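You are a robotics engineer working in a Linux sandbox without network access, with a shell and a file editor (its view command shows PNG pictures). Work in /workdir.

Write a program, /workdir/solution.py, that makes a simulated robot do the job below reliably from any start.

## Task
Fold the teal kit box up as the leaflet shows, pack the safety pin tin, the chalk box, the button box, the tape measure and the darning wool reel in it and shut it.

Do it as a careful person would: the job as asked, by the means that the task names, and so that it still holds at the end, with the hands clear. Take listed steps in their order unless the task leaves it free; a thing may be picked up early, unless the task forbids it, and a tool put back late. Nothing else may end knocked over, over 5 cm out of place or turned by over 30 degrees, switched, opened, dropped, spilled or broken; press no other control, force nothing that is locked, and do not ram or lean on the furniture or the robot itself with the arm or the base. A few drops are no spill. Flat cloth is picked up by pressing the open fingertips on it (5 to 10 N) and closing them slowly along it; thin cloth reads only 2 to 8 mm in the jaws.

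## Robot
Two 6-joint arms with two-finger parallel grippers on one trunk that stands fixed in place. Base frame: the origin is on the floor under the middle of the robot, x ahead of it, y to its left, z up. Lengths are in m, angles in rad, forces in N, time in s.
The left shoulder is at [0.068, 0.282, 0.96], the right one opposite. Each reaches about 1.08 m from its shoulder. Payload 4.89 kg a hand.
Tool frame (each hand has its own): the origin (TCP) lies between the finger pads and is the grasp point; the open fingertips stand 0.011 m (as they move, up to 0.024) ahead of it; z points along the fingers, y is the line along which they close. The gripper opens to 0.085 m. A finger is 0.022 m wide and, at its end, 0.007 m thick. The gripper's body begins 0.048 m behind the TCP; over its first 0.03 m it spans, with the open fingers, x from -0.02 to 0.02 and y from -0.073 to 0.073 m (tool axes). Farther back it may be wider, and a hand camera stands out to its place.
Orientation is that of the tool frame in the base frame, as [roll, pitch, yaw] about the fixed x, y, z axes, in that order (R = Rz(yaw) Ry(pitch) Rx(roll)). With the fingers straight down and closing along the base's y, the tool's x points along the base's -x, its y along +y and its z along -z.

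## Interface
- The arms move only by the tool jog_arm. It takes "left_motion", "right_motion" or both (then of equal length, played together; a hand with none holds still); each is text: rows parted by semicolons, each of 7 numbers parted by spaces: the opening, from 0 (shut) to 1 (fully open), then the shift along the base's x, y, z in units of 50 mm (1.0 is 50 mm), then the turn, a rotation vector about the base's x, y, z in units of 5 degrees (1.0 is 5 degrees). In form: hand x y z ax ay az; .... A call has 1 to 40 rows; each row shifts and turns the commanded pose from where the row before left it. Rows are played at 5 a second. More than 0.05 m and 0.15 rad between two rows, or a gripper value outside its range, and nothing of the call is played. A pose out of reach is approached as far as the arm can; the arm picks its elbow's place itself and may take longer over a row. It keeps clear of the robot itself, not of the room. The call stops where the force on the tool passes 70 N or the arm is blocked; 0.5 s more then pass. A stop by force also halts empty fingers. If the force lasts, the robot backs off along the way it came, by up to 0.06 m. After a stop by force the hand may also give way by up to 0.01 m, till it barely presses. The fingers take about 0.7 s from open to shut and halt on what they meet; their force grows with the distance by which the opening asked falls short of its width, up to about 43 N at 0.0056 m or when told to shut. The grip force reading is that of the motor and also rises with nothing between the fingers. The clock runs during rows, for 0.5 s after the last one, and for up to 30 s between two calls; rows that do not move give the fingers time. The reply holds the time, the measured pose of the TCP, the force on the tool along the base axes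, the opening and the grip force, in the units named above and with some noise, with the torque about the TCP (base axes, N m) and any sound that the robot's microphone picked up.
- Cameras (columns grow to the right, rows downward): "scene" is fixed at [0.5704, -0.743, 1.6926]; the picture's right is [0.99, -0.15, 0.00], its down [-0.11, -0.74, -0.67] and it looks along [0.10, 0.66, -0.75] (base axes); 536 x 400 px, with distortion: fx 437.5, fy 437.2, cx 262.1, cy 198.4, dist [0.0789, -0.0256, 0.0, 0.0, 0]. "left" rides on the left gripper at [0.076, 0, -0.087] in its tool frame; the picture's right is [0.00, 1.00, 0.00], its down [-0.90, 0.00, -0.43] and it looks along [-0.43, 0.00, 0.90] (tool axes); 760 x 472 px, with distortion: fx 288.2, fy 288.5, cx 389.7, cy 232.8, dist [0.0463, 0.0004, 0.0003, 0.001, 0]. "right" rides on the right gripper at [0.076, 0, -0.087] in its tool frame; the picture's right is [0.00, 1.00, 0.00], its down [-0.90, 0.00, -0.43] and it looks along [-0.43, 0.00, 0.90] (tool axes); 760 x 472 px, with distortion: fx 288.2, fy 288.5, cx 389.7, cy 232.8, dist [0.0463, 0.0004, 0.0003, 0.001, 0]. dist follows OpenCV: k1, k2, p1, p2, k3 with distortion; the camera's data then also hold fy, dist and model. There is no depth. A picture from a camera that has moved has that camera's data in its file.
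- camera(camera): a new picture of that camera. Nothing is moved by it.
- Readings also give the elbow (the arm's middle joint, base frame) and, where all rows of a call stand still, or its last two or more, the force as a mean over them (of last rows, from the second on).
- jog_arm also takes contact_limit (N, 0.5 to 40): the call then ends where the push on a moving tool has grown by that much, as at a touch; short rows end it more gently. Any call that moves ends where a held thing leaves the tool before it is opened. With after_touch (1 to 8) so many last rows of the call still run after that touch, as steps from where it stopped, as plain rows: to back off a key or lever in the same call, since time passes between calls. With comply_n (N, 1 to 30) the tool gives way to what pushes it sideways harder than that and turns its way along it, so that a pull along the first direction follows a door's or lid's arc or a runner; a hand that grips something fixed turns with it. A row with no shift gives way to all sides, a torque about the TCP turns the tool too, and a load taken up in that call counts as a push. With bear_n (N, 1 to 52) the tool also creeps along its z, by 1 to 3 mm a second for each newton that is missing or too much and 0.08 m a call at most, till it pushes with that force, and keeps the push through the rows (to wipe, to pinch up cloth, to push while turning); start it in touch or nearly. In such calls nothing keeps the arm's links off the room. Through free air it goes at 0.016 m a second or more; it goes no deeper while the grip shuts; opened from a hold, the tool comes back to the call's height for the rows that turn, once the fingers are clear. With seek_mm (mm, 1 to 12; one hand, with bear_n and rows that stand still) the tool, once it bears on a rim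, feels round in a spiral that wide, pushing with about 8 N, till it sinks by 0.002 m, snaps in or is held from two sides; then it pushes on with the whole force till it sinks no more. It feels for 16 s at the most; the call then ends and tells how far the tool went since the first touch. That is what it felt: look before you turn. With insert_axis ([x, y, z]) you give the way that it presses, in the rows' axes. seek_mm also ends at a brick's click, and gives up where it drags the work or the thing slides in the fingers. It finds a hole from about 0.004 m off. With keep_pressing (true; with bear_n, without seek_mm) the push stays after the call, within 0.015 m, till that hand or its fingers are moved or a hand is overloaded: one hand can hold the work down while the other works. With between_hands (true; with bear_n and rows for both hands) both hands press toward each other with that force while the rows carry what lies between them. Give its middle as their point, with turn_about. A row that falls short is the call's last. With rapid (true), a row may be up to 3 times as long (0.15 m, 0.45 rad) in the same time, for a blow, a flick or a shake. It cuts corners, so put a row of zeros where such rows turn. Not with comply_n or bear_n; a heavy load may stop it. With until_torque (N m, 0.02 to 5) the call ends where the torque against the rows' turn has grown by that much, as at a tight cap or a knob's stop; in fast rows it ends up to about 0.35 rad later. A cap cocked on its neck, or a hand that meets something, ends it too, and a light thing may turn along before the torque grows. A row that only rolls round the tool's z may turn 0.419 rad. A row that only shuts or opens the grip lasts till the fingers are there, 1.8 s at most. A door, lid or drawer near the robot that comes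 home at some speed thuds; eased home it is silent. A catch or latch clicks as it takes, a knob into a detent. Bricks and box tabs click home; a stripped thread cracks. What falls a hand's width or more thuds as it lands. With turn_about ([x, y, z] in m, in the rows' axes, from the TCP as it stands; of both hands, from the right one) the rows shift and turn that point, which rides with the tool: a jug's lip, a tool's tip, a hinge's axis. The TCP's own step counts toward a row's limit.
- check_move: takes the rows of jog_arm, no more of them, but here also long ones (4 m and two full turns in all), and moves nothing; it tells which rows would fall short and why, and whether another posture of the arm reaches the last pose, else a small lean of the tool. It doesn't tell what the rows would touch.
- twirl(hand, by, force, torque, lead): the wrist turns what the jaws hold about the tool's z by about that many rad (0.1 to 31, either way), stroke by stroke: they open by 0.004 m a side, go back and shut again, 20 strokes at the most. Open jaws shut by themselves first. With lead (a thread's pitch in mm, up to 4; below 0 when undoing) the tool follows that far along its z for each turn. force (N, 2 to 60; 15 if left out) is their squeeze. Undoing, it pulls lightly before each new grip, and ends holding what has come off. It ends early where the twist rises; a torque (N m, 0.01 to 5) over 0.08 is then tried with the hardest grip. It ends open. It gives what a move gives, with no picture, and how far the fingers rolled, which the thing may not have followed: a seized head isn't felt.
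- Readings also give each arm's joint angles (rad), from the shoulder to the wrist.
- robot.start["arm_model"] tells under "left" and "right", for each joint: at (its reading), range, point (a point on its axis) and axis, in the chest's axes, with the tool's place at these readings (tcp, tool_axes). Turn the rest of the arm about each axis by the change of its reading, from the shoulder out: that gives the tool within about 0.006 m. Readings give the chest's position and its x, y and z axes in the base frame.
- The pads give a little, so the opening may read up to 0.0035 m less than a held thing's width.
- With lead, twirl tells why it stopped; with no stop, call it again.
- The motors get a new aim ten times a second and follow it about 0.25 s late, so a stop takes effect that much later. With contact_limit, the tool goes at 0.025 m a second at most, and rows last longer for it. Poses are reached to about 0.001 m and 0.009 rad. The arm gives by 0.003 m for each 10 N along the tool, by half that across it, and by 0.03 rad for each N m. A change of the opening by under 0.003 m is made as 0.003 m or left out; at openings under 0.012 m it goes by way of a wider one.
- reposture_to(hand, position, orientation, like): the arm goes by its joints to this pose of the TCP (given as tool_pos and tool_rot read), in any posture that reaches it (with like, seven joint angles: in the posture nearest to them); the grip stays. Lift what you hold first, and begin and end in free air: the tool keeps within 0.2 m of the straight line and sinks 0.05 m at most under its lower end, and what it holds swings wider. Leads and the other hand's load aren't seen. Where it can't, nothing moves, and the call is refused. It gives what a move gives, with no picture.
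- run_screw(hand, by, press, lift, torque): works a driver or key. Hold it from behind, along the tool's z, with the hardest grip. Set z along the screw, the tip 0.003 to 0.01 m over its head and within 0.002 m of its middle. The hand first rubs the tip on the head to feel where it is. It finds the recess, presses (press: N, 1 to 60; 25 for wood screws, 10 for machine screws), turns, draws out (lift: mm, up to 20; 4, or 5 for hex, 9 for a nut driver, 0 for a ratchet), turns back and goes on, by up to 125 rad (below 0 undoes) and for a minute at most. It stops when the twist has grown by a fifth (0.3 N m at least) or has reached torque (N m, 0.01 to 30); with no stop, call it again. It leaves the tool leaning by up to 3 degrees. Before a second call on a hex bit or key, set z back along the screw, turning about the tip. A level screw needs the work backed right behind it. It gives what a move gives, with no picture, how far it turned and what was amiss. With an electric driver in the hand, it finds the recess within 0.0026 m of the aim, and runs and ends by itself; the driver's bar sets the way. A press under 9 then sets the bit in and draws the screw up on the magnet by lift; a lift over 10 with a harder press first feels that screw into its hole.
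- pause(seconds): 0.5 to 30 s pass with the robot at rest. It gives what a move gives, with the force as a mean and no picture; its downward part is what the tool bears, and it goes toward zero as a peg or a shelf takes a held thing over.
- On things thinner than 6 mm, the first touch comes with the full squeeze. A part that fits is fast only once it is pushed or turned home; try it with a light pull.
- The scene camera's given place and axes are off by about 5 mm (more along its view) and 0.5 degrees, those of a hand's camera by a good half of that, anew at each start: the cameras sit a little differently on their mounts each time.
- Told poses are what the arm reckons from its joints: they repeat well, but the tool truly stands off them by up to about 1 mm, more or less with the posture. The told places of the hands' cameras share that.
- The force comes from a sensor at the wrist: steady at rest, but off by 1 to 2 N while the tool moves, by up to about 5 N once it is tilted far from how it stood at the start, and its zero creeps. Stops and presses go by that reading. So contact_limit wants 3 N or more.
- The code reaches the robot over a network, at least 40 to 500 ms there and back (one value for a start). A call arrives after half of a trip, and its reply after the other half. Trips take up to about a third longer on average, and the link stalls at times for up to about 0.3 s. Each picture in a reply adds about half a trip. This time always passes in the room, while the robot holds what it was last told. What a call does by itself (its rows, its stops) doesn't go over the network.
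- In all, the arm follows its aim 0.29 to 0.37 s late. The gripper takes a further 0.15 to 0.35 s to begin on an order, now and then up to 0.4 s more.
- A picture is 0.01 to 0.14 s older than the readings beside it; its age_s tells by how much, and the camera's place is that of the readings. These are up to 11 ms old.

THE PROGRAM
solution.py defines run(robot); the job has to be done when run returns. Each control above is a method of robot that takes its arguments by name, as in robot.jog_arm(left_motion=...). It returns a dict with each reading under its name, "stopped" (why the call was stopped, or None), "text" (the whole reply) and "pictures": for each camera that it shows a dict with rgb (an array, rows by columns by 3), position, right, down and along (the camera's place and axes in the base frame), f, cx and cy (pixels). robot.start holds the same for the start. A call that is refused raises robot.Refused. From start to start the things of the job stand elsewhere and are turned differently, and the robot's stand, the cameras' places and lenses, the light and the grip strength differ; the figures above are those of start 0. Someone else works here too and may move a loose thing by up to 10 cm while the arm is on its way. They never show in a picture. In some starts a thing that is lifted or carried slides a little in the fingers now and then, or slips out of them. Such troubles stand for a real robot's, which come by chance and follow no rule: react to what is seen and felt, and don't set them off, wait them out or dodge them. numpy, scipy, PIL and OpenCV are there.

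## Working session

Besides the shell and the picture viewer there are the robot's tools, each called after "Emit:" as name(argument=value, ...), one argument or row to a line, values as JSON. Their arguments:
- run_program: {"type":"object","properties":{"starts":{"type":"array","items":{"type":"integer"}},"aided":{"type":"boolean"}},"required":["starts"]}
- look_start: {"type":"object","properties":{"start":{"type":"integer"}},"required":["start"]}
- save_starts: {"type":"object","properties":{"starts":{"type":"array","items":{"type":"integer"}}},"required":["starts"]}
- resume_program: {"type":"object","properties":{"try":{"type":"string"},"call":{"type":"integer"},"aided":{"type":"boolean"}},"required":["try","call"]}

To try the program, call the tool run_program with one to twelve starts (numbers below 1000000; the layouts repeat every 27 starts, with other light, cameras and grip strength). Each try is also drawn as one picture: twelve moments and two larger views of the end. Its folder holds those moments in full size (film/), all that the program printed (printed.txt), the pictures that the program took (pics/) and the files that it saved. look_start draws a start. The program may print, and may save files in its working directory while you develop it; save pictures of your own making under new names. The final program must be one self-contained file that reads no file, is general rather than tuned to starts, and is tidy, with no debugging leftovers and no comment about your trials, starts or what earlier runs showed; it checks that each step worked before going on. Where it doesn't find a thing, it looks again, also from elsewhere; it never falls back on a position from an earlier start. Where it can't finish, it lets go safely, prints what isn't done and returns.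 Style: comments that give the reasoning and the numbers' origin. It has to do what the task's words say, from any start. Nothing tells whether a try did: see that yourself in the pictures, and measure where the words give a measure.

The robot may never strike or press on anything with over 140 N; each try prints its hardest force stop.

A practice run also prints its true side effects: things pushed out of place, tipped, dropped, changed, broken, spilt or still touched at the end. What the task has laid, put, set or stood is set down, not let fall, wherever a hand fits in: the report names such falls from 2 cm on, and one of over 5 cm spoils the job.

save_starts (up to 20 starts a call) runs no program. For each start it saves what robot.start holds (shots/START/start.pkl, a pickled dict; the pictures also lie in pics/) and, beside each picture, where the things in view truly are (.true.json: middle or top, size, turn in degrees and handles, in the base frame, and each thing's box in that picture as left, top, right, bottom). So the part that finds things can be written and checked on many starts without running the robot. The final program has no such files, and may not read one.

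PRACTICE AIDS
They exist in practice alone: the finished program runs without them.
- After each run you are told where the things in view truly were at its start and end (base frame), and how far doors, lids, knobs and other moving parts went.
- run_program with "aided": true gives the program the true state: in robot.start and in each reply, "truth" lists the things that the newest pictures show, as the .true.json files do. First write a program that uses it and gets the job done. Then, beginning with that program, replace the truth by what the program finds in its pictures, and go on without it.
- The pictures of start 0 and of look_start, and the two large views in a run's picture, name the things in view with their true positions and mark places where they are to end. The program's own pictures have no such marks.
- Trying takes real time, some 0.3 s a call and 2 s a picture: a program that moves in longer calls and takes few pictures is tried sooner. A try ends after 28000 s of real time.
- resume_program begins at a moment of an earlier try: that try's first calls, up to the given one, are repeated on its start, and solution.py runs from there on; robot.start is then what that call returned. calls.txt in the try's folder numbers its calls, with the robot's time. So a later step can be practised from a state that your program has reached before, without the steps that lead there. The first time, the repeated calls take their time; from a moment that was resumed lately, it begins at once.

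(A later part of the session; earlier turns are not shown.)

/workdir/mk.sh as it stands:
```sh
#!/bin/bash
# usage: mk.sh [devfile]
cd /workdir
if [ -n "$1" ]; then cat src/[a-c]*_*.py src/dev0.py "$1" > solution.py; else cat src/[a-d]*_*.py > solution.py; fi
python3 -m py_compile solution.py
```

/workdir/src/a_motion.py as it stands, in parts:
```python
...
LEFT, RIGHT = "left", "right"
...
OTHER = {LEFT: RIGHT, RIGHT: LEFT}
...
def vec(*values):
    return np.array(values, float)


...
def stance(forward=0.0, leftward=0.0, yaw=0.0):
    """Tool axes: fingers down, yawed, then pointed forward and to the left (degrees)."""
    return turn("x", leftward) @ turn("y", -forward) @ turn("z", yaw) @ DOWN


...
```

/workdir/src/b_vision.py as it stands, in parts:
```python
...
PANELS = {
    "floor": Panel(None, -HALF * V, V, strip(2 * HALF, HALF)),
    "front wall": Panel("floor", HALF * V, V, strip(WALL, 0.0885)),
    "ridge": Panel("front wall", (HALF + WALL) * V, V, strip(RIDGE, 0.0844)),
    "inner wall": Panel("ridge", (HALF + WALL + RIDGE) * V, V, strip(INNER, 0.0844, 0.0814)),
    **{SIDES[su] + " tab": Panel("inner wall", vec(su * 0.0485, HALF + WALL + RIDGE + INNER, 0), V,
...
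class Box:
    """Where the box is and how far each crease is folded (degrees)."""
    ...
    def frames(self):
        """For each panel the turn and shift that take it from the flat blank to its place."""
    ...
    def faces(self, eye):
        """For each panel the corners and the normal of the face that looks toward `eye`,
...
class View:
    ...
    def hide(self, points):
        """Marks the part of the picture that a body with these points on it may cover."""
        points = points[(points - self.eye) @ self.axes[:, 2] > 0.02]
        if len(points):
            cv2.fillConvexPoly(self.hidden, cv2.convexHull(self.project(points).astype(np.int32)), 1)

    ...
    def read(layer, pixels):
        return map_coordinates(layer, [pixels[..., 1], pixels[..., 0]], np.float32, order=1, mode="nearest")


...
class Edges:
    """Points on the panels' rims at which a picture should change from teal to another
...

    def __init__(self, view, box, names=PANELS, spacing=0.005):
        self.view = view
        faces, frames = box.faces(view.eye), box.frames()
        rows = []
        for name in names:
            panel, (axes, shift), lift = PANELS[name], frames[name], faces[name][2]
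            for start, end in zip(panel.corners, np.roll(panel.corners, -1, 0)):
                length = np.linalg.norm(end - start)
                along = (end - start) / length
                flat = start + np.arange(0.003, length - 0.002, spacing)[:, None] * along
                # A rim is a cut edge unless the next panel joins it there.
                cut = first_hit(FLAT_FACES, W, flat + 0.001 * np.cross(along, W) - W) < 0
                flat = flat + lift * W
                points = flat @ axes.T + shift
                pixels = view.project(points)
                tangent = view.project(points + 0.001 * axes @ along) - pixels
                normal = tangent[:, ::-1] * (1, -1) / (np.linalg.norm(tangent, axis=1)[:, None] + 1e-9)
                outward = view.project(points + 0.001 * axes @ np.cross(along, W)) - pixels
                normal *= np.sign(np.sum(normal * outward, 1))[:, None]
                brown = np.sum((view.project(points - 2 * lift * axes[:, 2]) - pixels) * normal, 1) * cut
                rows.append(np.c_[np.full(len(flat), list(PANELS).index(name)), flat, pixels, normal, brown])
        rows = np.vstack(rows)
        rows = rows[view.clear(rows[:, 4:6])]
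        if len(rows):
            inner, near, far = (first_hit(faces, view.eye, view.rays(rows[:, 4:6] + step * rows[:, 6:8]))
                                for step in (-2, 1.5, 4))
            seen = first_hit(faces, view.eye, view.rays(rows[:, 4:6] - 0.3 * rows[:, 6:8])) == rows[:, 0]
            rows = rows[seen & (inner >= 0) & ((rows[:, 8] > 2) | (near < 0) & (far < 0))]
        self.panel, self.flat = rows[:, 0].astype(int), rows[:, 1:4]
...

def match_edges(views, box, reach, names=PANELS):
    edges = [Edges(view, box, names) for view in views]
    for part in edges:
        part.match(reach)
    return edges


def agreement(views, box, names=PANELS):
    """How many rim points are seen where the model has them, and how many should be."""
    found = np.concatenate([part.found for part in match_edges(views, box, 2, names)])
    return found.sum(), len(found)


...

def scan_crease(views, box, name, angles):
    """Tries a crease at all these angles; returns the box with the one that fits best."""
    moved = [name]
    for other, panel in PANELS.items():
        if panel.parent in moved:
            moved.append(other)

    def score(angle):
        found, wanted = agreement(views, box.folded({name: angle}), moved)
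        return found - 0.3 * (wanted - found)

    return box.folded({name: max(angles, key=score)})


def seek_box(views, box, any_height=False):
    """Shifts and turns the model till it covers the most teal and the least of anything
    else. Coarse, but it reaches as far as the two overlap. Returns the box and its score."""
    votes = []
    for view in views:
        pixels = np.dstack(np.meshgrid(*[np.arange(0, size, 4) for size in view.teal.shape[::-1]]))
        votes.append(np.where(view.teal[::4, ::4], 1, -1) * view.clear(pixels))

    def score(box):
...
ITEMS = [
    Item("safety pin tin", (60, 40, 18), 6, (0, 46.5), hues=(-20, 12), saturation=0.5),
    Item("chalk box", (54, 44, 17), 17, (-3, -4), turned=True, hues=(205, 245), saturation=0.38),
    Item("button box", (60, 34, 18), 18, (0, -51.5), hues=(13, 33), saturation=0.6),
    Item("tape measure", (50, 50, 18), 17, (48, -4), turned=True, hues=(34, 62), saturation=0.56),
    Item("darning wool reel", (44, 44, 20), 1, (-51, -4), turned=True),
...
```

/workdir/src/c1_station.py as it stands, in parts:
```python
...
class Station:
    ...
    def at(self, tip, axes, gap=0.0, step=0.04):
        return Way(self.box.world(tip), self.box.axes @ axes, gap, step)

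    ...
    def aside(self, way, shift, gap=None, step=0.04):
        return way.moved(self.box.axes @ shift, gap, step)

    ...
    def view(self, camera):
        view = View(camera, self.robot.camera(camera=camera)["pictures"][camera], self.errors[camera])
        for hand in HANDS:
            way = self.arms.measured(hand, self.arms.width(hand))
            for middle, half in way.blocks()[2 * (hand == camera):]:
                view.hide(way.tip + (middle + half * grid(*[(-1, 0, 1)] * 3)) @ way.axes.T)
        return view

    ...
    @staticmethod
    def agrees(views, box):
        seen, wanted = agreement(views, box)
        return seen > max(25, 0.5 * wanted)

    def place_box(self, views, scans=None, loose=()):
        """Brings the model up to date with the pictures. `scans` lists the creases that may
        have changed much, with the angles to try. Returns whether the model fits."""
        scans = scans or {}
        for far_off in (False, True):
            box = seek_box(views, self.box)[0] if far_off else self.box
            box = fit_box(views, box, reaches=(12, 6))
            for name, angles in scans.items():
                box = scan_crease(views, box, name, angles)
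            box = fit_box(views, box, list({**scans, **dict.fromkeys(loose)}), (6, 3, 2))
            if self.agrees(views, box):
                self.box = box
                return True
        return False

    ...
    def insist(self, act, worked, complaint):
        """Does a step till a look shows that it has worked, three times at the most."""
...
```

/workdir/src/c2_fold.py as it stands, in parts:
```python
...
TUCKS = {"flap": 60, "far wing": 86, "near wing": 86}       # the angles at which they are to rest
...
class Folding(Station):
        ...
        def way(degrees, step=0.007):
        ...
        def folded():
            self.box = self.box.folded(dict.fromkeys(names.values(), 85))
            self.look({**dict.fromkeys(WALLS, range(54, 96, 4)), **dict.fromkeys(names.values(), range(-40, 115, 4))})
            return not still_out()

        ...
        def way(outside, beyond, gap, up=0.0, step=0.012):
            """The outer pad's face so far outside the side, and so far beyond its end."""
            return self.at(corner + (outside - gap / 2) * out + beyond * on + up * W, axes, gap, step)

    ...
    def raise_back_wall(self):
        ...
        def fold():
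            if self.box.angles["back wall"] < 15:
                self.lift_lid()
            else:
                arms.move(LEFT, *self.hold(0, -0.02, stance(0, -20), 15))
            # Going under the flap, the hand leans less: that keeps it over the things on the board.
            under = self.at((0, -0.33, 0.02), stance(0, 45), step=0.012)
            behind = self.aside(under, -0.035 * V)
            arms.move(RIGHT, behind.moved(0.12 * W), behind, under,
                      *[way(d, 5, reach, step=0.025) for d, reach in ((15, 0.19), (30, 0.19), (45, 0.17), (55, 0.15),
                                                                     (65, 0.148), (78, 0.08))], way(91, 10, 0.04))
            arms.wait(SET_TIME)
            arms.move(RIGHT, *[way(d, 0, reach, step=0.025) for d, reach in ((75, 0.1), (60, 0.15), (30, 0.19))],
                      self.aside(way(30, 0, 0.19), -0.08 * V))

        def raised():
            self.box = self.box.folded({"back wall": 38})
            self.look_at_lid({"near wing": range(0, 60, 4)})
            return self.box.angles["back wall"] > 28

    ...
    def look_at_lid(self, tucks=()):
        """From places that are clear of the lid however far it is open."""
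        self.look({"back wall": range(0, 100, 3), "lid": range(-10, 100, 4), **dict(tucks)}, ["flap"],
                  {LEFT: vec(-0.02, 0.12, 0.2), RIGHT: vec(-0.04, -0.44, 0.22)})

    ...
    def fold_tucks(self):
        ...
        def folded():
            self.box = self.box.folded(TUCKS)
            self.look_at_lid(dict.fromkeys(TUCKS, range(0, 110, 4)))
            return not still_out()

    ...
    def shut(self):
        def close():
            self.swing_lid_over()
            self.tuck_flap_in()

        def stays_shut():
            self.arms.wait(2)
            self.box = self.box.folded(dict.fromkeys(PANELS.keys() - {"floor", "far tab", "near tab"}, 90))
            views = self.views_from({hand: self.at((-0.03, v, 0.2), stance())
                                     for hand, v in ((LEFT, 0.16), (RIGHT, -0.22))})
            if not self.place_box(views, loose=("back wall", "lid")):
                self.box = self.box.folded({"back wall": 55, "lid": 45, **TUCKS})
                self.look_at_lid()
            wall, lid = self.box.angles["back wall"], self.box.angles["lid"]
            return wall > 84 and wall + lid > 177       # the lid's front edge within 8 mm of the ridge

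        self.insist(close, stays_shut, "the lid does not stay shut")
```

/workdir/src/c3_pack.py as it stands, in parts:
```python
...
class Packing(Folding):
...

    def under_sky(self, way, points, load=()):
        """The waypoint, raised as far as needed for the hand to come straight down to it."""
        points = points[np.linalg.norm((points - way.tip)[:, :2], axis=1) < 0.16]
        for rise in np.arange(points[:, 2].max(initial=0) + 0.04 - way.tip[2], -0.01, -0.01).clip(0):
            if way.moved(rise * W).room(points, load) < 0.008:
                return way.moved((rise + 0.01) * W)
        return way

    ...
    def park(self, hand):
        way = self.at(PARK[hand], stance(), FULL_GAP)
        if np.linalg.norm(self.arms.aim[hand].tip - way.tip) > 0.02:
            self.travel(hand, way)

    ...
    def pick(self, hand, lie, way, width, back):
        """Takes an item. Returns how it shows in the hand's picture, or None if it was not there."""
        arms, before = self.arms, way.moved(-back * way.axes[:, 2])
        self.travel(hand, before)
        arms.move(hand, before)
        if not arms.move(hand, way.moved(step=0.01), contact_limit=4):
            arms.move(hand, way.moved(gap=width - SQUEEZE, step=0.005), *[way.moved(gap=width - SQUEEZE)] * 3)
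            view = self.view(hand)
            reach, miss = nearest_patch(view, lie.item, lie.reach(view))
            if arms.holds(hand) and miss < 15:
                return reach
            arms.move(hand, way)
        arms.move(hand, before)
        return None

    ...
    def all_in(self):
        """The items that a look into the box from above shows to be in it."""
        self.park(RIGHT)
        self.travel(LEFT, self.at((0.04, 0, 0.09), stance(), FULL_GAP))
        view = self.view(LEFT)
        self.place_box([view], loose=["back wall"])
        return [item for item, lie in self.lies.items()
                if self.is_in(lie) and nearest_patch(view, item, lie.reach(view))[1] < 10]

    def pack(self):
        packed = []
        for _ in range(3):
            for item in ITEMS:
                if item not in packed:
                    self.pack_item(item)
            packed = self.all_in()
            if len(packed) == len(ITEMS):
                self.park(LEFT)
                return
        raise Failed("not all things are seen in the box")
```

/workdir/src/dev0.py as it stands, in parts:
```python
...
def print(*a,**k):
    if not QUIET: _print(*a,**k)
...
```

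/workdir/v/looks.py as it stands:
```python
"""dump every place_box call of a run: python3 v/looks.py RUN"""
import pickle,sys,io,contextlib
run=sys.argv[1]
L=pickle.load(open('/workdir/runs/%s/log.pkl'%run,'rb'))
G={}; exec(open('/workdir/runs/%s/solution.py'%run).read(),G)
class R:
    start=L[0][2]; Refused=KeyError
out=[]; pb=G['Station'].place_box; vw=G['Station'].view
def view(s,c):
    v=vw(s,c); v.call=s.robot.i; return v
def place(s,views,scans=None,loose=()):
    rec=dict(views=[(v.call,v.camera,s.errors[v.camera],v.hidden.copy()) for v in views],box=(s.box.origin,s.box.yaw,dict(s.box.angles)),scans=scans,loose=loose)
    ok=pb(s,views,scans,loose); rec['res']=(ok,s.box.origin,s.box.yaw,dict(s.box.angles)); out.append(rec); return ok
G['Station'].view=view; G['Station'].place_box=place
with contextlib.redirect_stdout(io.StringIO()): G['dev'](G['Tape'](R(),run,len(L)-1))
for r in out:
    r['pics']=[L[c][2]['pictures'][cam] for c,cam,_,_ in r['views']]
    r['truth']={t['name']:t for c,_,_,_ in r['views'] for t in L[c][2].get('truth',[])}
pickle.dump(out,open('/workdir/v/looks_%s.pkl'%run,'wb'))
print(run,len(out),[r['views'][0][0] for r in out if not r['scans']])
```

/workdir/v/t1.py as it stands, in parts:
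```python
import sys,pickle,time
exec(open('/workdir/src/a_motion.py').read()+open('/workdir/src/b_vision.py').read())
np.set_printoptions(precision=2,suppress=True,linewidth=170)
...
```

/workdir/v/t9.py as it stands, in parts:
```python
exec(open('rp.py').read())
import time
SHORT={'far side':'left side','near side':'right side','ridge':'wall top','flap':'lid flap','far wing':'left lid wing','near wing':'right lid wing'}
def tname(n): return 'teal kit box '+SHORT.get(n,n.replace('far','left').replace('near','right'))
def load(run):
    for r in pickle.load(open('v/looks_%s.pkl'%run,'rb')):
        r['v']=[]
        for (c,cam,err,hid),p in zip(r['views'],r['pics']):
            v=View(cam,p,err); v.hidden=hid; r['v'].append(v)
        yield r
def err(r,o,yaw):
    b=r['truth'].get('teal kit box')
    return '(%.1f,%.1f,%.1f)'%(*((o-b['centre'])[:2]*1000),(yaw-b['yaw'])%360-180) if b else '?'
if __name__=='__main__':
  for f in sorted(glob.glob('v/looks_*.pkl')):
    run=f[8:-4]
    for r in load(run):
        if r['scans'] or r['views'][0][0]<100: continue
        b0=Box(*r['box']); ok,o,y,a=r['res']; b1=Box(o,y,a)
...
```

View /workdir/v/a.png

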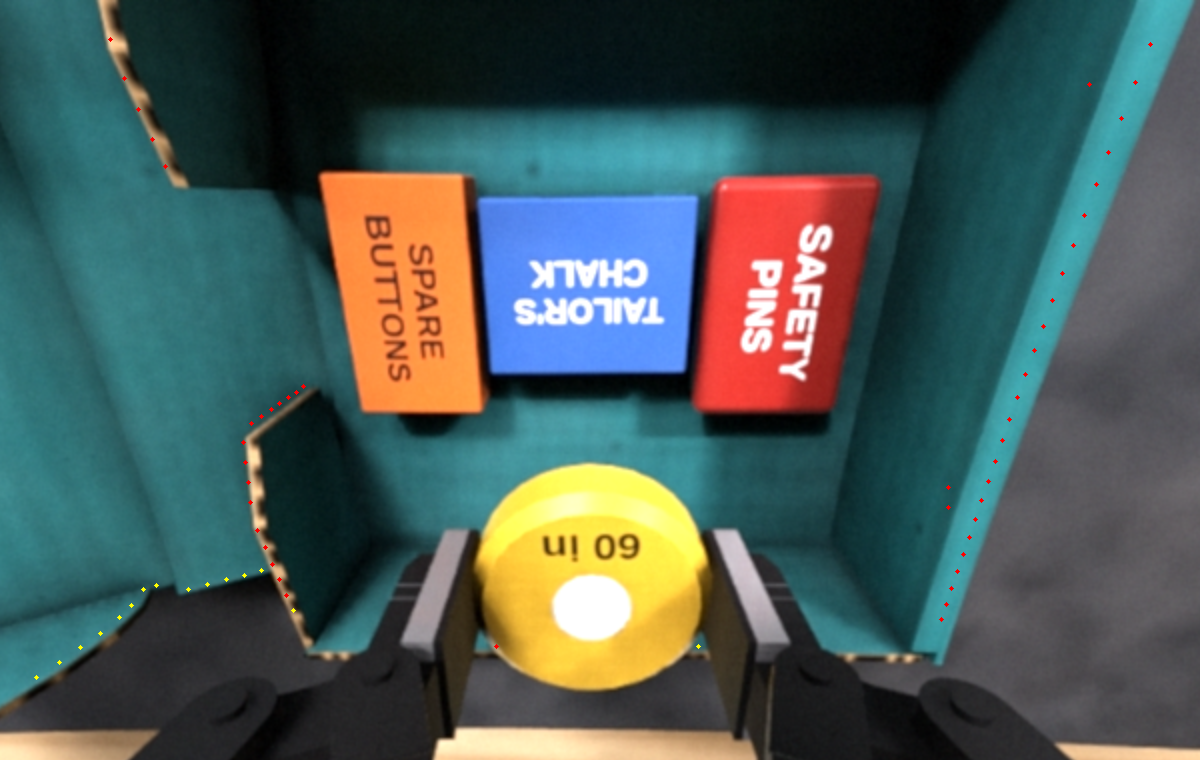

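```bash
cd /workdir; python3 - <<'E'
s=open('src/b_vision.py').read()
a=s.index('def scan_crease'); b=s.index('def seek_box')
s=s[:a]+'''def scan_crease(views, box, name, angles):
    """Tries a crease at all these angles; returns the box with the one that fits best.
    All rims are counted, so that a panel gains nothing by covering another one's."""
    def score(angle):
        found, wanted = agreement(views, box.folded({name: angle}))
        return found - 0.3 * (wanted - found)

    return box.folded({name: max(angles, key=score)})


'''+s[b:]
s=s.replace("def __init__(self, view, box, names=PANELS, spacing=0.005):","def __init__(self, view, box, spacing=0.005):")
s=s.replace('''        for name in names:
            panel, (axes, shift), lift = PANELS[name], frames[name], faces[name][2]
''','''        for number, (name, panel) in enumerate(PANELS.items()):
            (axes, shift), lift = frames[name], faces[name][2]
''').replace("np.full(len(flat), list(PANELS).index(name))","np.full(len(flat), number)")
s=s.replace('''def match_edges(views, box, reach, names=PANELS):
    edges = [Edges(view, box, names) for view in views]''','''def match_edges(views, box, reach):
    edges = [Edges(view, box) for view in views]''')
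s=s.replace('''def agreement(views, box, names=PANELS):
    """How many rim points are seen where the model has them, and how many should be."""
    found = np.concatenate([part.found for part in match_edges(views, box, 2, names)])''','''def agreement(views, box, reach=2):
    """How many rim points are seen within `reach` pixels of the model's, and how many should be."""
    found = np.concatenate([part.found for part in match_edges(views, box, reach)])''')
open('src/b_vision.py','w').write(s)
s=open('src/c1_station.py').read()
s=s.replace('''    def agrees(views, box):
        seen, wanted = agreement(views, box)''','''    def agrees(views, box, reach=2):
        seen, wanted = agreement(views, box, reach)''')
open('src/c1_station.py','w').write(s)
s=open('src/c3_pack.py').read()
s=s.replace('''        view = self.view(hand)
        view.hide(expected.body)
        if not self.agrees([view], self.box):       # the box may have been moved meanwhile
            self.place_box([view, self.view(OTHER[hand])], loose=["back wall"])
''','''        view = self.view(hand)
        view.hide(expected.body)
        self.follow_box(view)
''')
s=s.replace('''        self.place_box([view], loose=["back wall"])
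        return [item''','''        self.follow_box(view)
        return [item''')
s=s.replace('''    def under_sky(self''','''    def follow_box(self, view):
        """Finds the box anew if a close picture shows it over 4 mm (12 pixels) off its place."""
        if not self.agrees([view], self.box, 12):
            self.place_box([view, self.view(OTHER[view.camera])], loose=["back wall"])

    def under_sky(self''')
s=s.replace('''            if len(packed) == len(ITEMS):
                self.park(LEFT)
                return''','''            if len(packed) == len(ITEMS):
                return''')
open('src/c3_pack.py','w').write(s)
s=open('src/c2_fold.py').read()
s=s.replace("{LEFT: vec(-0.02, 0.12, 0.2), RIGHT: vec(-0.04, -0.44, 0.22)}","{LEFT: vec(-0.02, 0.09, 0.2), RIGHT: vec(-0.04, -0.29, 0.23)}")
s=s.replace('''                      self.aside(way(30, 0, 0.19), -0.08 * V))''','''                      self.at((0, -0.37, 0.11), stance(0, 60)), self.at((0, -0.35, 0.22), stance(0, 20)))''')
s=s.replace('''        self.insist(close, stays_shut, "the lid''','''        self.look_at_lid()
        self.insist(close, stays_shut, "the lid''')
open('src/c2_fold.py','w').write(s)
E
cat > v/t11.py <<'E'
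__name__='x'; exec(open('v/t9.py').read())
class J(Station):
    def __init__(s,b): s.box=b
for run in sys.argv[1:]:
    line=[]; t0=time.time(); n=0
    for r in load(run):
        j=J(Box(*r['box'])); c=r['views'][0][0]
        if not r['scans']:
            if 160<c and len(r['v'][0:1]) and r['loose']==['back wall']: line.append('c%d:%d/%d'%(c,*agreement(r['v'][:1],j.box,12)))
            continue
        ok=j.place_box(r['v'],r['scans'],r['loose']); n+=1
        old=r['res'][3]; d=[]
        for k in r['scans']:
            t=r['truth'].get(tname(k),{}).get('now')
            if abs(j.box.angles[k]-old[k])>3 or (t is not None and abs(j.box.angles[k]-t)>4): d.append('%s new%.0f old%.0f true%s'%(k,j.box.angles[k],old[k],t))
        if d or not ok or not r['res'][0]: line.append('c%d %s/%s %s'%(c,ok,r['res'][0],d))
    print(run,'%.1fs'%((time.time()-t0)/n),*line)
E
export OMP_NUM_THREADS=1; python3 v/t11.py 046_start1 046_start8 046_start7 046_start15 046_start6 & python3 v/t11.py 044_start0 044_start2 044_start22 044_start29; wait
```

```text
044_start0 12.1s c55 True/True ['near side new85 old91 trueNone'] c268:57/77 c310:81/88
044_start2 12.0s c124 True/True ['near wing new89 old89 true84.2'] c161:82/97 c227:83/93 c325:80/87
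044_start22 10.2s c43 True/True ['near side new5 old87 trueNone', 'near front ear new-45 old-23 true-22.1', 'near back ear new-12 old-22 true-22.1'] c119 True/True ['near wing new90 old90 true84.8'] c257:55/74 c300:82/91
044_start29 11.4s c201:92/97 c299:86/93
046_start1 14.1s c43 True/True ['near front ear new-20 old-3 true-19.3'] c68 True/True ['near front ear new-1 old-1 true84.3'] c113 True/True ['near wing new21 old11 trueNone'] c146 True/True ['near wing new72 old85 trueNone'] c273:68/78 c338:88/95
046_start8 12.8s c43 True/True ['near side new81 old87 trueNone'] c104 True/False ['lid new8 old0 trueNone', 'near wing new33 old0 trueNone'] c261:64/70 c303:85/94
046_start7 11.4s c103 True/True ['near wing new23 old27 trueNone'] c258:63/77 c300:82/92
046_start15 14.1s c43 True/True ['near side new78 old88 trueNone'] c261:62/74 c303:85/95
046_start6 20.6s c133 False/False [] c136 False/False []
```

```bash
cd /workdir; python3 - <<'E'
s=open('src/b_vision.py').read()
a=s.index('def scan_crease'); b=s.index('def seek_box')
s=s[:a]+'''def scan_crease(views, box, name, angles):
    """Tries a crease at all these angles; returns the box with the one that fits best. Seen
    edge-on, a panel can lie on another one's rim, so an unexpected angle has to fit twice as well."""
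    moved = [name]
    for other, panel in PANELS.items():
        if panel.parent in moved:
            moved.append(other)

    def score(angle):
        found, wanted = agreement(views, box.folded({name: angle}), names=moved)
        return found * (1 if abs(angle - box.angles[name]) < 20 else 0.5) - 0.3 * (wanted - found)

    return box.folded({name: max(angles, key=score)})


'''+s[b:]
s=s.replace("def __init__(self, view, box, spacing=0.005):","def __init__(self, view, box, names, spacing=0.005):")
s=s.replace('''        for number, (name, panel) in enumerate(PANELS.items()):
            (axes, shift), lift = frames[name], faces[name][2]
''','''        for name in names:
            panel, (axes, shift), lift = PANELS[name], frames[name], faces[name][2]
''').replace("np.full(len(flat), number)","np.full(len(flat), list(PANELS).index(name))")
s=s.replace('''def match_edges(views, box, reach):
    edges = [Edges(view, box) for view in views]''','''def match_edges(views, box, reach, names=PANELS):
    edges = [Edges(view, box, names) for view in views]''')
s=s.replace("def agreement(views, box, reach=2):","def agreement(views, box, reach=2, names=PANELS):").replace("match_edges(views, box, reach)])","match_edges(views, box, reach, names)])")
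open('src/b_vision.py','w').write(s)
s=open('src/c1_station.py').read()
s=s.replace("list({**scans, **dict.fromkeys(loose)}), (6, 3, 2))","list({**scans, **dict.fromkeys(loose)}), (10, 5, 3, 2))")
open('src/c1_station.py','w').write(s)
s=open('src/c2_fold.py').read()
s=s.replace('''self.box.folded({"back wall": 38})''','''self.box.folded({"back wall": 38, "lid": 4, "near wing": 28})''')
s=s.replace('''            self.box = self.box.folded(TUCKS)
''','''            self.box = self.box.folded({"back wall": 29, **TUCKS})
''')
open('src/c2_fold.py','w').write(s)
E
export OMP_NUM_THREADS=1; python3 v/t11.py 046_start1 046_start8 046_start7 046_start15 046_start6 & python3 v/t11.py 044_start0 044_start2 044_start22 044_start29; wait
```

```text
044_start0 4.0s c55 True/True ['near back ear new82 old79 true83.2'] c268:57/77 c310:81/88
044_start2 3.6s c124 True/True ['near wing new89 old89 true84.2'] c161:82/97 c227:83/93 c325:80/87
044_start22 3.5s c119 True/True ['near wing new90 old90 true84.8'] c257:55/74 c300:82/91
044_start29 3.4s c201:92/97 c299:86/93
046_start1 4.3s c43 True/True ['near front ear new-3 old-3 true-19.3'] c68 True/True ['near front ear new84 old-1 true84.3'] c273:68/78 c338:88/95
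046_start8 5.0s c104 False/False [] c261:64/70 c303:85/94
046_start7 4.0s c103 True/True ['lid new8 old3 trueNone'] c258:63/77 c300:82/92
046_start15 4.5s c261:62/74 c303:85/95
046_start6 6.4s c105 True/True ['near wing new12 old26 trueNone'] c133 False/False [] c136 False/False []
```

```bash
cd /workdir; ./mk.sh src/dev.py
```

```text
(no output)
```

Emit:
run_program(
  starts=[6,9,10],
  aided=true,
)

```text
start 6: the program ran to its end; ended at 612 s after 315 calls; force stops 0; side effects: none; picture: runs/047_start6/film.png
truly, at the start (base frame, m): teal kit box middle [0.715, 0.031, 0.91], turned 180.0 degrees; safety pin tin middle [0.715, 0.325, 0.918], turned -86.0 degrees; teal kit box inside top [0.715, 0.03, 0.912], turned 180.0 degrees; chalk box middle [0.63, 0.325, 0.917], turned -93.0 degrees; button box middle [0.67, -0.405, 0.918], turned -85.0 degrees; tape measure middle [0.8, 0.325, 0.918], turned -90.0 degrees; darning wool reel middle [0.77, -0.405, 0.919], turned -90.0 degrees; teal kit box right lid wing middle [0.612, -0.193, 0.91], turned to 0.0 degrees (shut 90.0, open 0.0); teal kit box lid flap middle [0.715, -0.293, 0.91], turned to 0.0 degrees (shut 90.0, open 0.0); teal kit box lid middle [0.715, -0.19, 0.91], turned to 0.0 degrees (shut 90.0, open 0.0); teal kit box right back ear middle [0.602, -0.081, 0.91], turned to 0.0 degrees (shut 90.0, open 0.0); teal kit box right front ear middle [0.602, 0.144, 0.91], turned to -0.0 degrees (shut 90.0, open 0.0); teal kit box back wall middle [0.715, -0.082, 0.91], turned to -0.0 degrees (shut 90.0, open 0.0); teal kit box left lid wing middle [0.818, -0.193, 0.91], turned to 0.0 degrees (shut 90.0, open 0.0); teal kit box right side middle [0.602, 0.031, 0.91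], turned to -0.0 degrees (shut 90.0, open 0.0); teal kit box inner wall middle [0.715, 0.204, 0.91], turned to -0.0 degrees (shut 90.0, open 0.0)
truly, at the end (base frame, m): teal kit box middle [0.681, 0.032, 0.91], turned -179.0 degrees; teal kit box wall top middle [0.679, 0.116, 0.963], turned to 93.1 degrees (shut 90.0, open 0.0); teal kit box front wall middle [0.679, 0.119, 0.937], turned to 89.5 degrees (shut 90.0, open 0.0); teal kit box lid flap middle [0.679, 0.108, 0.941], turned to 87.0 degrees (shut 90.0, open 0.0); teal kit box right front ear middle [0.622, 0.114, 0.937], turned to 89.6 degrees (shut 90.0, open 0.0); teal kit box inner wall middle [0.679, 0.112, 0.937], turned to 86.3 degrees (shut 90.0, open 0.0); teal kit box back wall middle [0.684, -0.055, 0.937], turned to 87.6 degrees (shut 90.0, open 0.0); teal kit box lid middle [0.682, 0.025, 0.963], turned to 92.5 degrees (shut 90.0, open 0.0); teal kit box right back ear middle [0.626, -0.052, 0.937], turned to 89.5 degrees (shut 90.0, open 0.0); teal kit box right lid wing middle [0.599, 0.027, 0.943], turned to 88.0 degrees (shut 90.0, open 0.0); teal kit box right side middle [0.595, 0.03, 0.937], turned to 89.6 degrees (shut 90.0, open 0.0); teal kit box left lid wing middle [0.764, 0.031, 0.943], turned to 88.0 degrees (shut 90.0, open 0.0); teal kit box left side middle [0.768, 0.035, 0.937], turned to 89.6 degrees (shut 90.0, open 0.0); black project board middle [0.716, -0.04, 0.904], turned -90.0 degrees; leaflet middle [1.012, -0.017, 1.037], turned -94.0 degrees; clothes brush middle [0.91, 0.46, 0.918], turned -176.0 degrees
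truly, parts that move: teal kit box right lid wing turns from 90 (shut) to 0 (open) degrees: 0 at the start, 0 to 149.1 on the way, 88 at the end; teal kit box lid flap turns from 90 (shut) to 0 (open) degrees: 0 at the start, 0 to 105.2 on the way, 87 at the end; teal kit box lid turns from 90 (shut) to 0 (open) degrees: 0 at the start, -0.1 to 92.5 on the way, 92.5 at the end; teal kit box right back ear turns from 90 (shut) to 0 (open) degrees: 0 at the start, -55.7 to 145.1 on the way, 89.5 at the end; teal kit box right front ear turns from 90 (shut) to 0 (open) degrees: -0 at the start, -55.8 to 145.7 on the way, 89.6 at the end; teal kit box back wall turns from 90 (shut) to 0 (open) degrees: -0 at the start, -0.1 to 90.5 on the way, 87.6 at the end; teal kit box left lid wing turns from 90 (shut) to 0 (open) degrees: 0 at the start, 0 to 148.5 on the way, 88 at the end; teal kit box right side turns from 90 (shut) to 0 (open) degrees: -0 at the start, -0 to 154.1 on the way, 89.6 at the end
c32 t66 435/445 (673,31,0.1) err(1.6,0.0,0.1) fs 87/? ffe -16/-16 fbe -16/-16
c44 t100 359/446 (674,31,0.4) err(1.1,-0.3,-0.6) ns 88/? nfe -28/-27 nbe -27/-26
c56 t137 348/442 (675,31,0.4) err(0.6,-0.1,-0.6) fs 87/? ns 88/? nbe 82/83 fbe 83/83
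c68 t175 339/411 (675,31,0.5) err(0.8,-0.1,-0.5) fs 86/? ns 85/? ffe 83/84 nfe 83/84
== call 68 ears
c88 t223 388/451 (674,31,0.5) err(0.1,0.3,-0.5) fw 91/90
clicks 2
c105 t276 453/497 (680,32,1.4) err(0.8,0.6,-0.6) bw 35/? l 8/8 nw 30/30 f -1/0
c134 t356 465/539 (682,32,1.3) err(0.9,0.9,0.3) bw 27/? l 5/4 f 59/60 fw 84/? nw 87/86
== call 134 open
c165 l safet [ 2 44  9] m5 t0 e[ 3  0 -3]
c213 l chalk [-1 -6 12] m1 t0 e[2 1 1]
c242 l butto [  2 -54  12] m3 t0 e[1 0 1]
c269 l tape  [49 -4 12] m3 t0 e[0 1 1]
c298 l darni [-48  -3  13] m3 t0 e[2 1 1]
== call 300 packed
c303 t574 429/520 (682,33,1.3) err(0.9,1.9,0.3) bw 26/? l 5/4 f 60/60
== call 315 end

start 9: the program ran to its end; ended at 610 s after 315 calls; force stops 0; side effects: none; picture: runs/047_start9/film.png
truly, at the start (base frame, m): teal kit box middle [0.765, 0.081, 0.91], turned 180.0 degrees; safety pin tin middle [0.765, 0.375, 0.918], turned -86.0 degrees; teal kit box inside top [0.765, 0.08, 0.912], turned 180.0 degrees; chalk box middle [0.68, 0.375, 0.917], turned -93.0 degrees; button box middle [0.72, -0.355, 0.918], turned -85.0 degrees; tape measure middle [0.85, 0.375, 0.918], turned -90.0 degrees; darning wool reel middle [0.82, -0.355, 0.919], turned -90.0 degrees; teal kit box right front ear middle [0.652, 0.194, 0.91], turned to -0.0 degrees (shut 90.0, open 0.0); teal kit box right lid wing middle [0.662, -0.143, 0.91], turned to 0.0 degrees (shut 90.0, open 0.0); teal kit box inner wall middle [0.765, 0.254, 0.91], turned to -0.0 degrees (shut 90.0, open 0.0); teal kit box wall top middle [0.765, 0.225, 0.91], turned to -0.0 degrees (shut 90.0, open 0.0); teal kit box right back ear middle [0.652, -0.031, 0.91], turned to 0.0 degrees (shut 90.0, open 0.0); teal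 kit box front wall middle [0.765, 0.195, 0.91], turned to -0.0 degrees (shut 90.0, open 0.0); teal kit box lid flap middle [0.765, -0.243, 0.91], turned to 0.0 degrees (shut 90.0, open 0.0); teal kit box lid middle [0.765, -0.14, 0.91], turned to 0.0 degrees (shut 90.0, open 0.0); teal kit box right side middle [0.652, 0.081, 0.91], turned to -0.0 degrees (shut 90.0, open 0.0)
truly, at the end (base frame, m): teal kit box middle [0.73, 0.082, 0.91], turned -178.0 degrees; teal kit box wall top middle [0.728, 0.165, 0.963], turned to 92.2 degrees (shut 90.0, open 0.0); teal kit box front wall middle [0.728, 0.168, 0.937], turned to 89.5 degrees (shut 90.0, open 0.0); teal kit box lid flap middle [0.728, 0.157, 0.941], turned to 87.5 degrees (shut 90.0, open 0.0); teal kit box right front ear middle [0.67, 0.163, 0.937], turned to 89.6 degrees (shut 90.0, open 0.0); teal kit box inner wall middle [0.728, 0.161, 0.937], turned to 87.2 degrees (shut 90.0, open 0.0); teal kit box back wall middle [0.733, -0.006, 0.937], turned to 88.0 degrees (shut 90.0, open 0.0); teal kit box lid middle [0.73, 0.075, 0.963], turned to 92.1 degrees (shut 90.0, open 0.0); teal kit box right back ear middle [0.675, -0.004, 0.937], turned to 89.5 degrees (shut 90.0, open 0.0); teal kit box right lid wing middle [0.648, 0.076, 0.943], turned to 88.0 degrees (shut 90.0, open 0.0); teal kit box right side middle [0.644, 0.079, 0.937], turned to 89.5 degrees (shut 90.0, open 0.0); teal kit box left lid wing middle [0.813, 0.081, 0.943], turned to 88.0 degrees (shut 90.0, open 0.0); teal kit box left side middle [0.817, 0.084, 0.937], turned to 89.5 degrees (shut 90.0, open 0.0); black project board middle [0.766, 0.01, 0.904], turned -90.0 degrees; leaflet middle [1.064, 0.061, 1.037], turned -85.0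 degrees; clothes brush middle [0.96, 0.51, 0.918], turned -176.0 degrees
truly, parts that move: teal kit box right front ear turns from 90 (shut) to 0 (open) degrees: -0 at the start, -57.3 to 145.4 on the way, 89.6 at the end; teal kit box right lid wing turns from 90 (shut) to 0 (open) degrees: 0 at the start, 0 to 148.8 on the way, 88 at the end; teal kit box inner wall turns from 90 (shut) to 0 (open) degrees: -0 at the start, -0 to 108.7 on the way, 87.2 at the end; teal kit box wall top turns from 90 (shut) to 0 (open) degrees: -0 at the start, -0 to 97.1 on the way, 92.2 at the end; teal kit box right back ear turns from 90 (shut) to 0 (open) degrees: 0 at the start, -57.2 to 146 on the way, 89.5 at the end; teal kit box front wall turns from 90 (shut) to 0 (open) degrees: -0 at the start, -0 to 90.6 on the way, 89.5 at the end; teal kit box lid flap turns from 90 (shut) to 0 (open) degrees: 0 at the start, 0 to 106.2 on the way, 87.5 at the end; teal kit box lid turns from 90 (shut) to 0 (open) degrees: 0 at the start, -0.1 to 92.1 on the way, 92.1 at the end
c32 t67 428/437 (721,81,0.7) err(1.3,0.3,-0.3) fs 88/? ffe -21/-21 fbe -21/-21
c44 t100 374/428 (723,81,0.8) err(0.9,0.4,-0.2) ns 88/? nfe -29/-27 nbe -28/-27
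c56 t139 364/489 (724,82,1.1) err(0.6,0.8,0.1) fs 88/? ns 87/? nbe 82/84 fbe 81/82
c68 t177 339/405 (725,81,0.8) err(0.6,0.4,-0.2) fs 88/? ns 85/? ffe 83/83 nfe 83/84
== call 68 ears
c88 t224 406/441 (725,82,0.9) err(0.9,0.1,-0.1) fw 91/90
clicks 2
c105 t278 347/456 (728,81,1.8) err(0.5,0.2,-0.2) bw 36/? l 9/9 nw 30/30 f -1/0
c134 t359 419/527 (730,81,1.7) err(0.1,0.5,-0.3) bw 28/? l 5/5 f 59/60 fw 83/? nw 86/86
== call 134 open
c165 l safet [ 2 47  9] m4 t0 e[ 2  1 -2]
c213 l chalk [-3 -3 12] m2 t0 e[1 1 1]
c242 l butto [  1 -52  12] m4 t0 e[1 1 1]
c269 l tape  [47 -4 12] m3 t0 e[0 1 1]
c298 l darni [-49  -3  13] m3 t0 e[1 1 1]
== call 300 packed
c303 t572 403/497 (730,82,1.7) err(-0.0,0.7,-0.3) bw 28/? l 5/5 f 59/60
== call 315 end

start 10: the program ran to its end; ended at 654 s after 314 calls; force stops 0; side effects: none; picture: runs/047_start10/film.png
truly, at the start (base frame, m): teal kit box middle [0.715, 0.031, 0.91], turned 180.0 degrees; safety pin tin middle [0.715, 0.325, 0.918], turned -86.0 degrees; teal kit box inside top [0.715, 0.03, 0.912], turned 180.0 degrees; chalk box middle [0.63, 0.325, 0.917], turned -93.0 degrees; button box middle [0.67, -0.405, 0.918], turned -85.0 degrees; tape measure middle [0.8, 0.325, 0.918], turned -90.0 degrees; darning wool reel middle [0.77, -0.405, 0.919], turned -90.0 degrees; teal kit box right lid wing middle [0.612, -0.193, 0.91], turned to 0.0 degrees (shut 90.0, open 0.0); teal kit box right back ear middle [0.602, -0.081, 0.91], turned to 0.0 degrees (shut 90.0, open 0.0); teal kit box lid middle [0.715, -0.19, 0.91], turned to 0.0 degrees (shut 90.0, open 0.0); teal kit box lid flap middle [0.715, -0.293, 0.91], turned to 0.0 degrees (shut 90.0, open 0.0); teal kit box back wall middle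 [0.715, -0.082, 0.91], turned to -0.0 degrees (shut 90.0, open 0.0); teal kit box right front ear middle [0.602, 0.144, 0.91], turned to -0.0 degrees (shut 90.0, open 0.0); teal kit box right side middle [0.602, 0.031, 0.91], turned to -0.0 degrees (shut 90.0, open 0.0); black project board middle [0.715, -0.04, 0.904], turned -90.0 degrees; teal kit box left lid wing middle [0.818, -0.193, 0.91], turned to 0.0 degrees (shut 90.0, open 0.0)
truly, at the end (base frame, m): teal kit box middle [0.681, 0.027, 0.91], turned -180.0 degrees; teal kit box wall top middle [0.681, 0.11, 0.963], turned to 93.4 degrees (shut 90.0, open 0.0); teal kit box front wall middle [0.681, 0.114, 0.937], turned to 89.5 degrees (shut 90.0, open 0.0); teal kit box lid flap middle [0.681, 0.102, 0.941], turned to 87.7 degrees (shut 90.0, open 0.0); teal kit box right front ear middle [0.624, 0.11, 0.937], turned to 89.6 degrees (shut 90.0, open 0.0); teal kit box inner wall middle [0.681, 0.106, 0.937], turned to 85.8 degrees (shut 90.0, open 0.0); teal kit box back wall middle [0.681, -0.061, 0.937], turned to 88.1 degrees (shut 90.0, open 0.0); teal kit box lid middle [0.681, 0.02, 0.963], turned to 92.1 degrees (shut 90.0, open 0.0); teal kit box right back ear middle [0.624, -0.057, 0.937], turned to 89.5 degrees (shut 90.0, open 0.0); teal kit box right lid wing middle [0.598, 0.023, 0.943], turned to 88.0 degrees (shut 90.0, open 0.0); teal kit box right side middle [0.594, 0.027, 0.937], turned to 89.6 degrees (shut 90.0, open 0.0); teal kit box left lid wing middle [0.764, 0.024, 0.943], turned to 88.0 degrees (shut 90.0, open 0.0); teal kit box left side middle [0.768, 0.027, 0.937], turned to 89.6 degrees (shut 90.0, open 0.0); black project board middle [0.717, -0.04, 0.904], turned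 -90.0 degrees; leaflet middle [1.001, 0.027, 1.037], turned -96.0 degrees; clothes brush middle [0.91, 0.46, 0.918], turned -176.0 degrees
truly, parts that move: teal kit box right lid wing turns from 90 (shut) to 0 (open) degrees: 0 at the start, 0 to 146.8 on the way, 88 at the end; teal kit box right back ear turns from 90 (shut) to 0 (open) degrees: 0 at the start, -47.2 to 145.4 on the way, 89.5 at the end; teal kit box lid turns from 90 (shut) to 0 (open) degrees: 0 at the start, 0 to 92.1 on the way, 92.1 at the end; teal kit box lid flap turns from 90 (shut) to 0 (open) degrees: 0 at the start, 0 to 105.1 on the way, 87.7 at the end; teal kit box back wall turns from 90 (shut) to 0 (open) degrees: -0 at the start, -0.1 to 90.5 on the way, 88.1 at the end; teal kit box right front ear turns from 90 (shut) to 0 (open) degrees: -0 at the start, -47.2 to 146.3 on the way, 89.6 at the end; teal kit box right side turns from 90 (shut) to 0 (open) degrees: -0 at the start, -0 to 151.7 on the way, 89.6 at the end; teal kit box left lid wing turns from 90 (shut) to 0 (open) degrees: 0 at the start, 0 to 147.5 on the way, 88 at the end
c32 t71 439/450 (671,30,0.1) err(0.4,-0.8,0.1) fs 88/? ffe -20/-20 fbe -20/-20
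c44 t106 397/461 (673,30,0.4) err(0.4,-0.3,-0.6) ns 87/? nfe -22/-21 nbe -21/-21
c57 t147 398/462 (674,30,0.3) err(0.8,-1.2,0.3) fs 88/? ns 86/? nbe 83/84 fbe 83/84
c69 t186 381/446 (675,29,0.1) err(0.8,-0.8,0.1) fs 87/? ns 86/? ffe 84/85 nfe 84/85
== call 69 ears
c88 t237 387/458 (674,28,-0.2) err(-0.1,-0.6,-0.2) fw 91/90
clicks 2
c105 t292 425/503 (679,28,0.1) err(-0.0,0.5,0.1) bw 36/? l 10/9 nw 30/30 f -1/0
c133 t375 413/494 (681,29,-0.0) err(0.2,1.6,-0.0) bw 27/? l 6/5 f 60/60 fw 84/? nw 86/85
== call 133 open
c164 l safet [ 2 45  9] m5 t0 e[ 2  0 -2]
c212 l chalk [-3 -5 12] m1 t0 e[0 0 1]
c241 l butto [  1 -53  12] m3 t0 e[ 1 -1  1]
c268 l tape  [48 -5 12] m3 t0 e[ 0 -1  1]
c297 l darni [-49  -5  13] m3 t0 e[2 0 1]
== call 299 packed
c302 t614 413/493 (681,27,-0.1) err(0.1,-0.1,-0.1) bw 28/? l 5/5 f 59/60
== call 314 end
```

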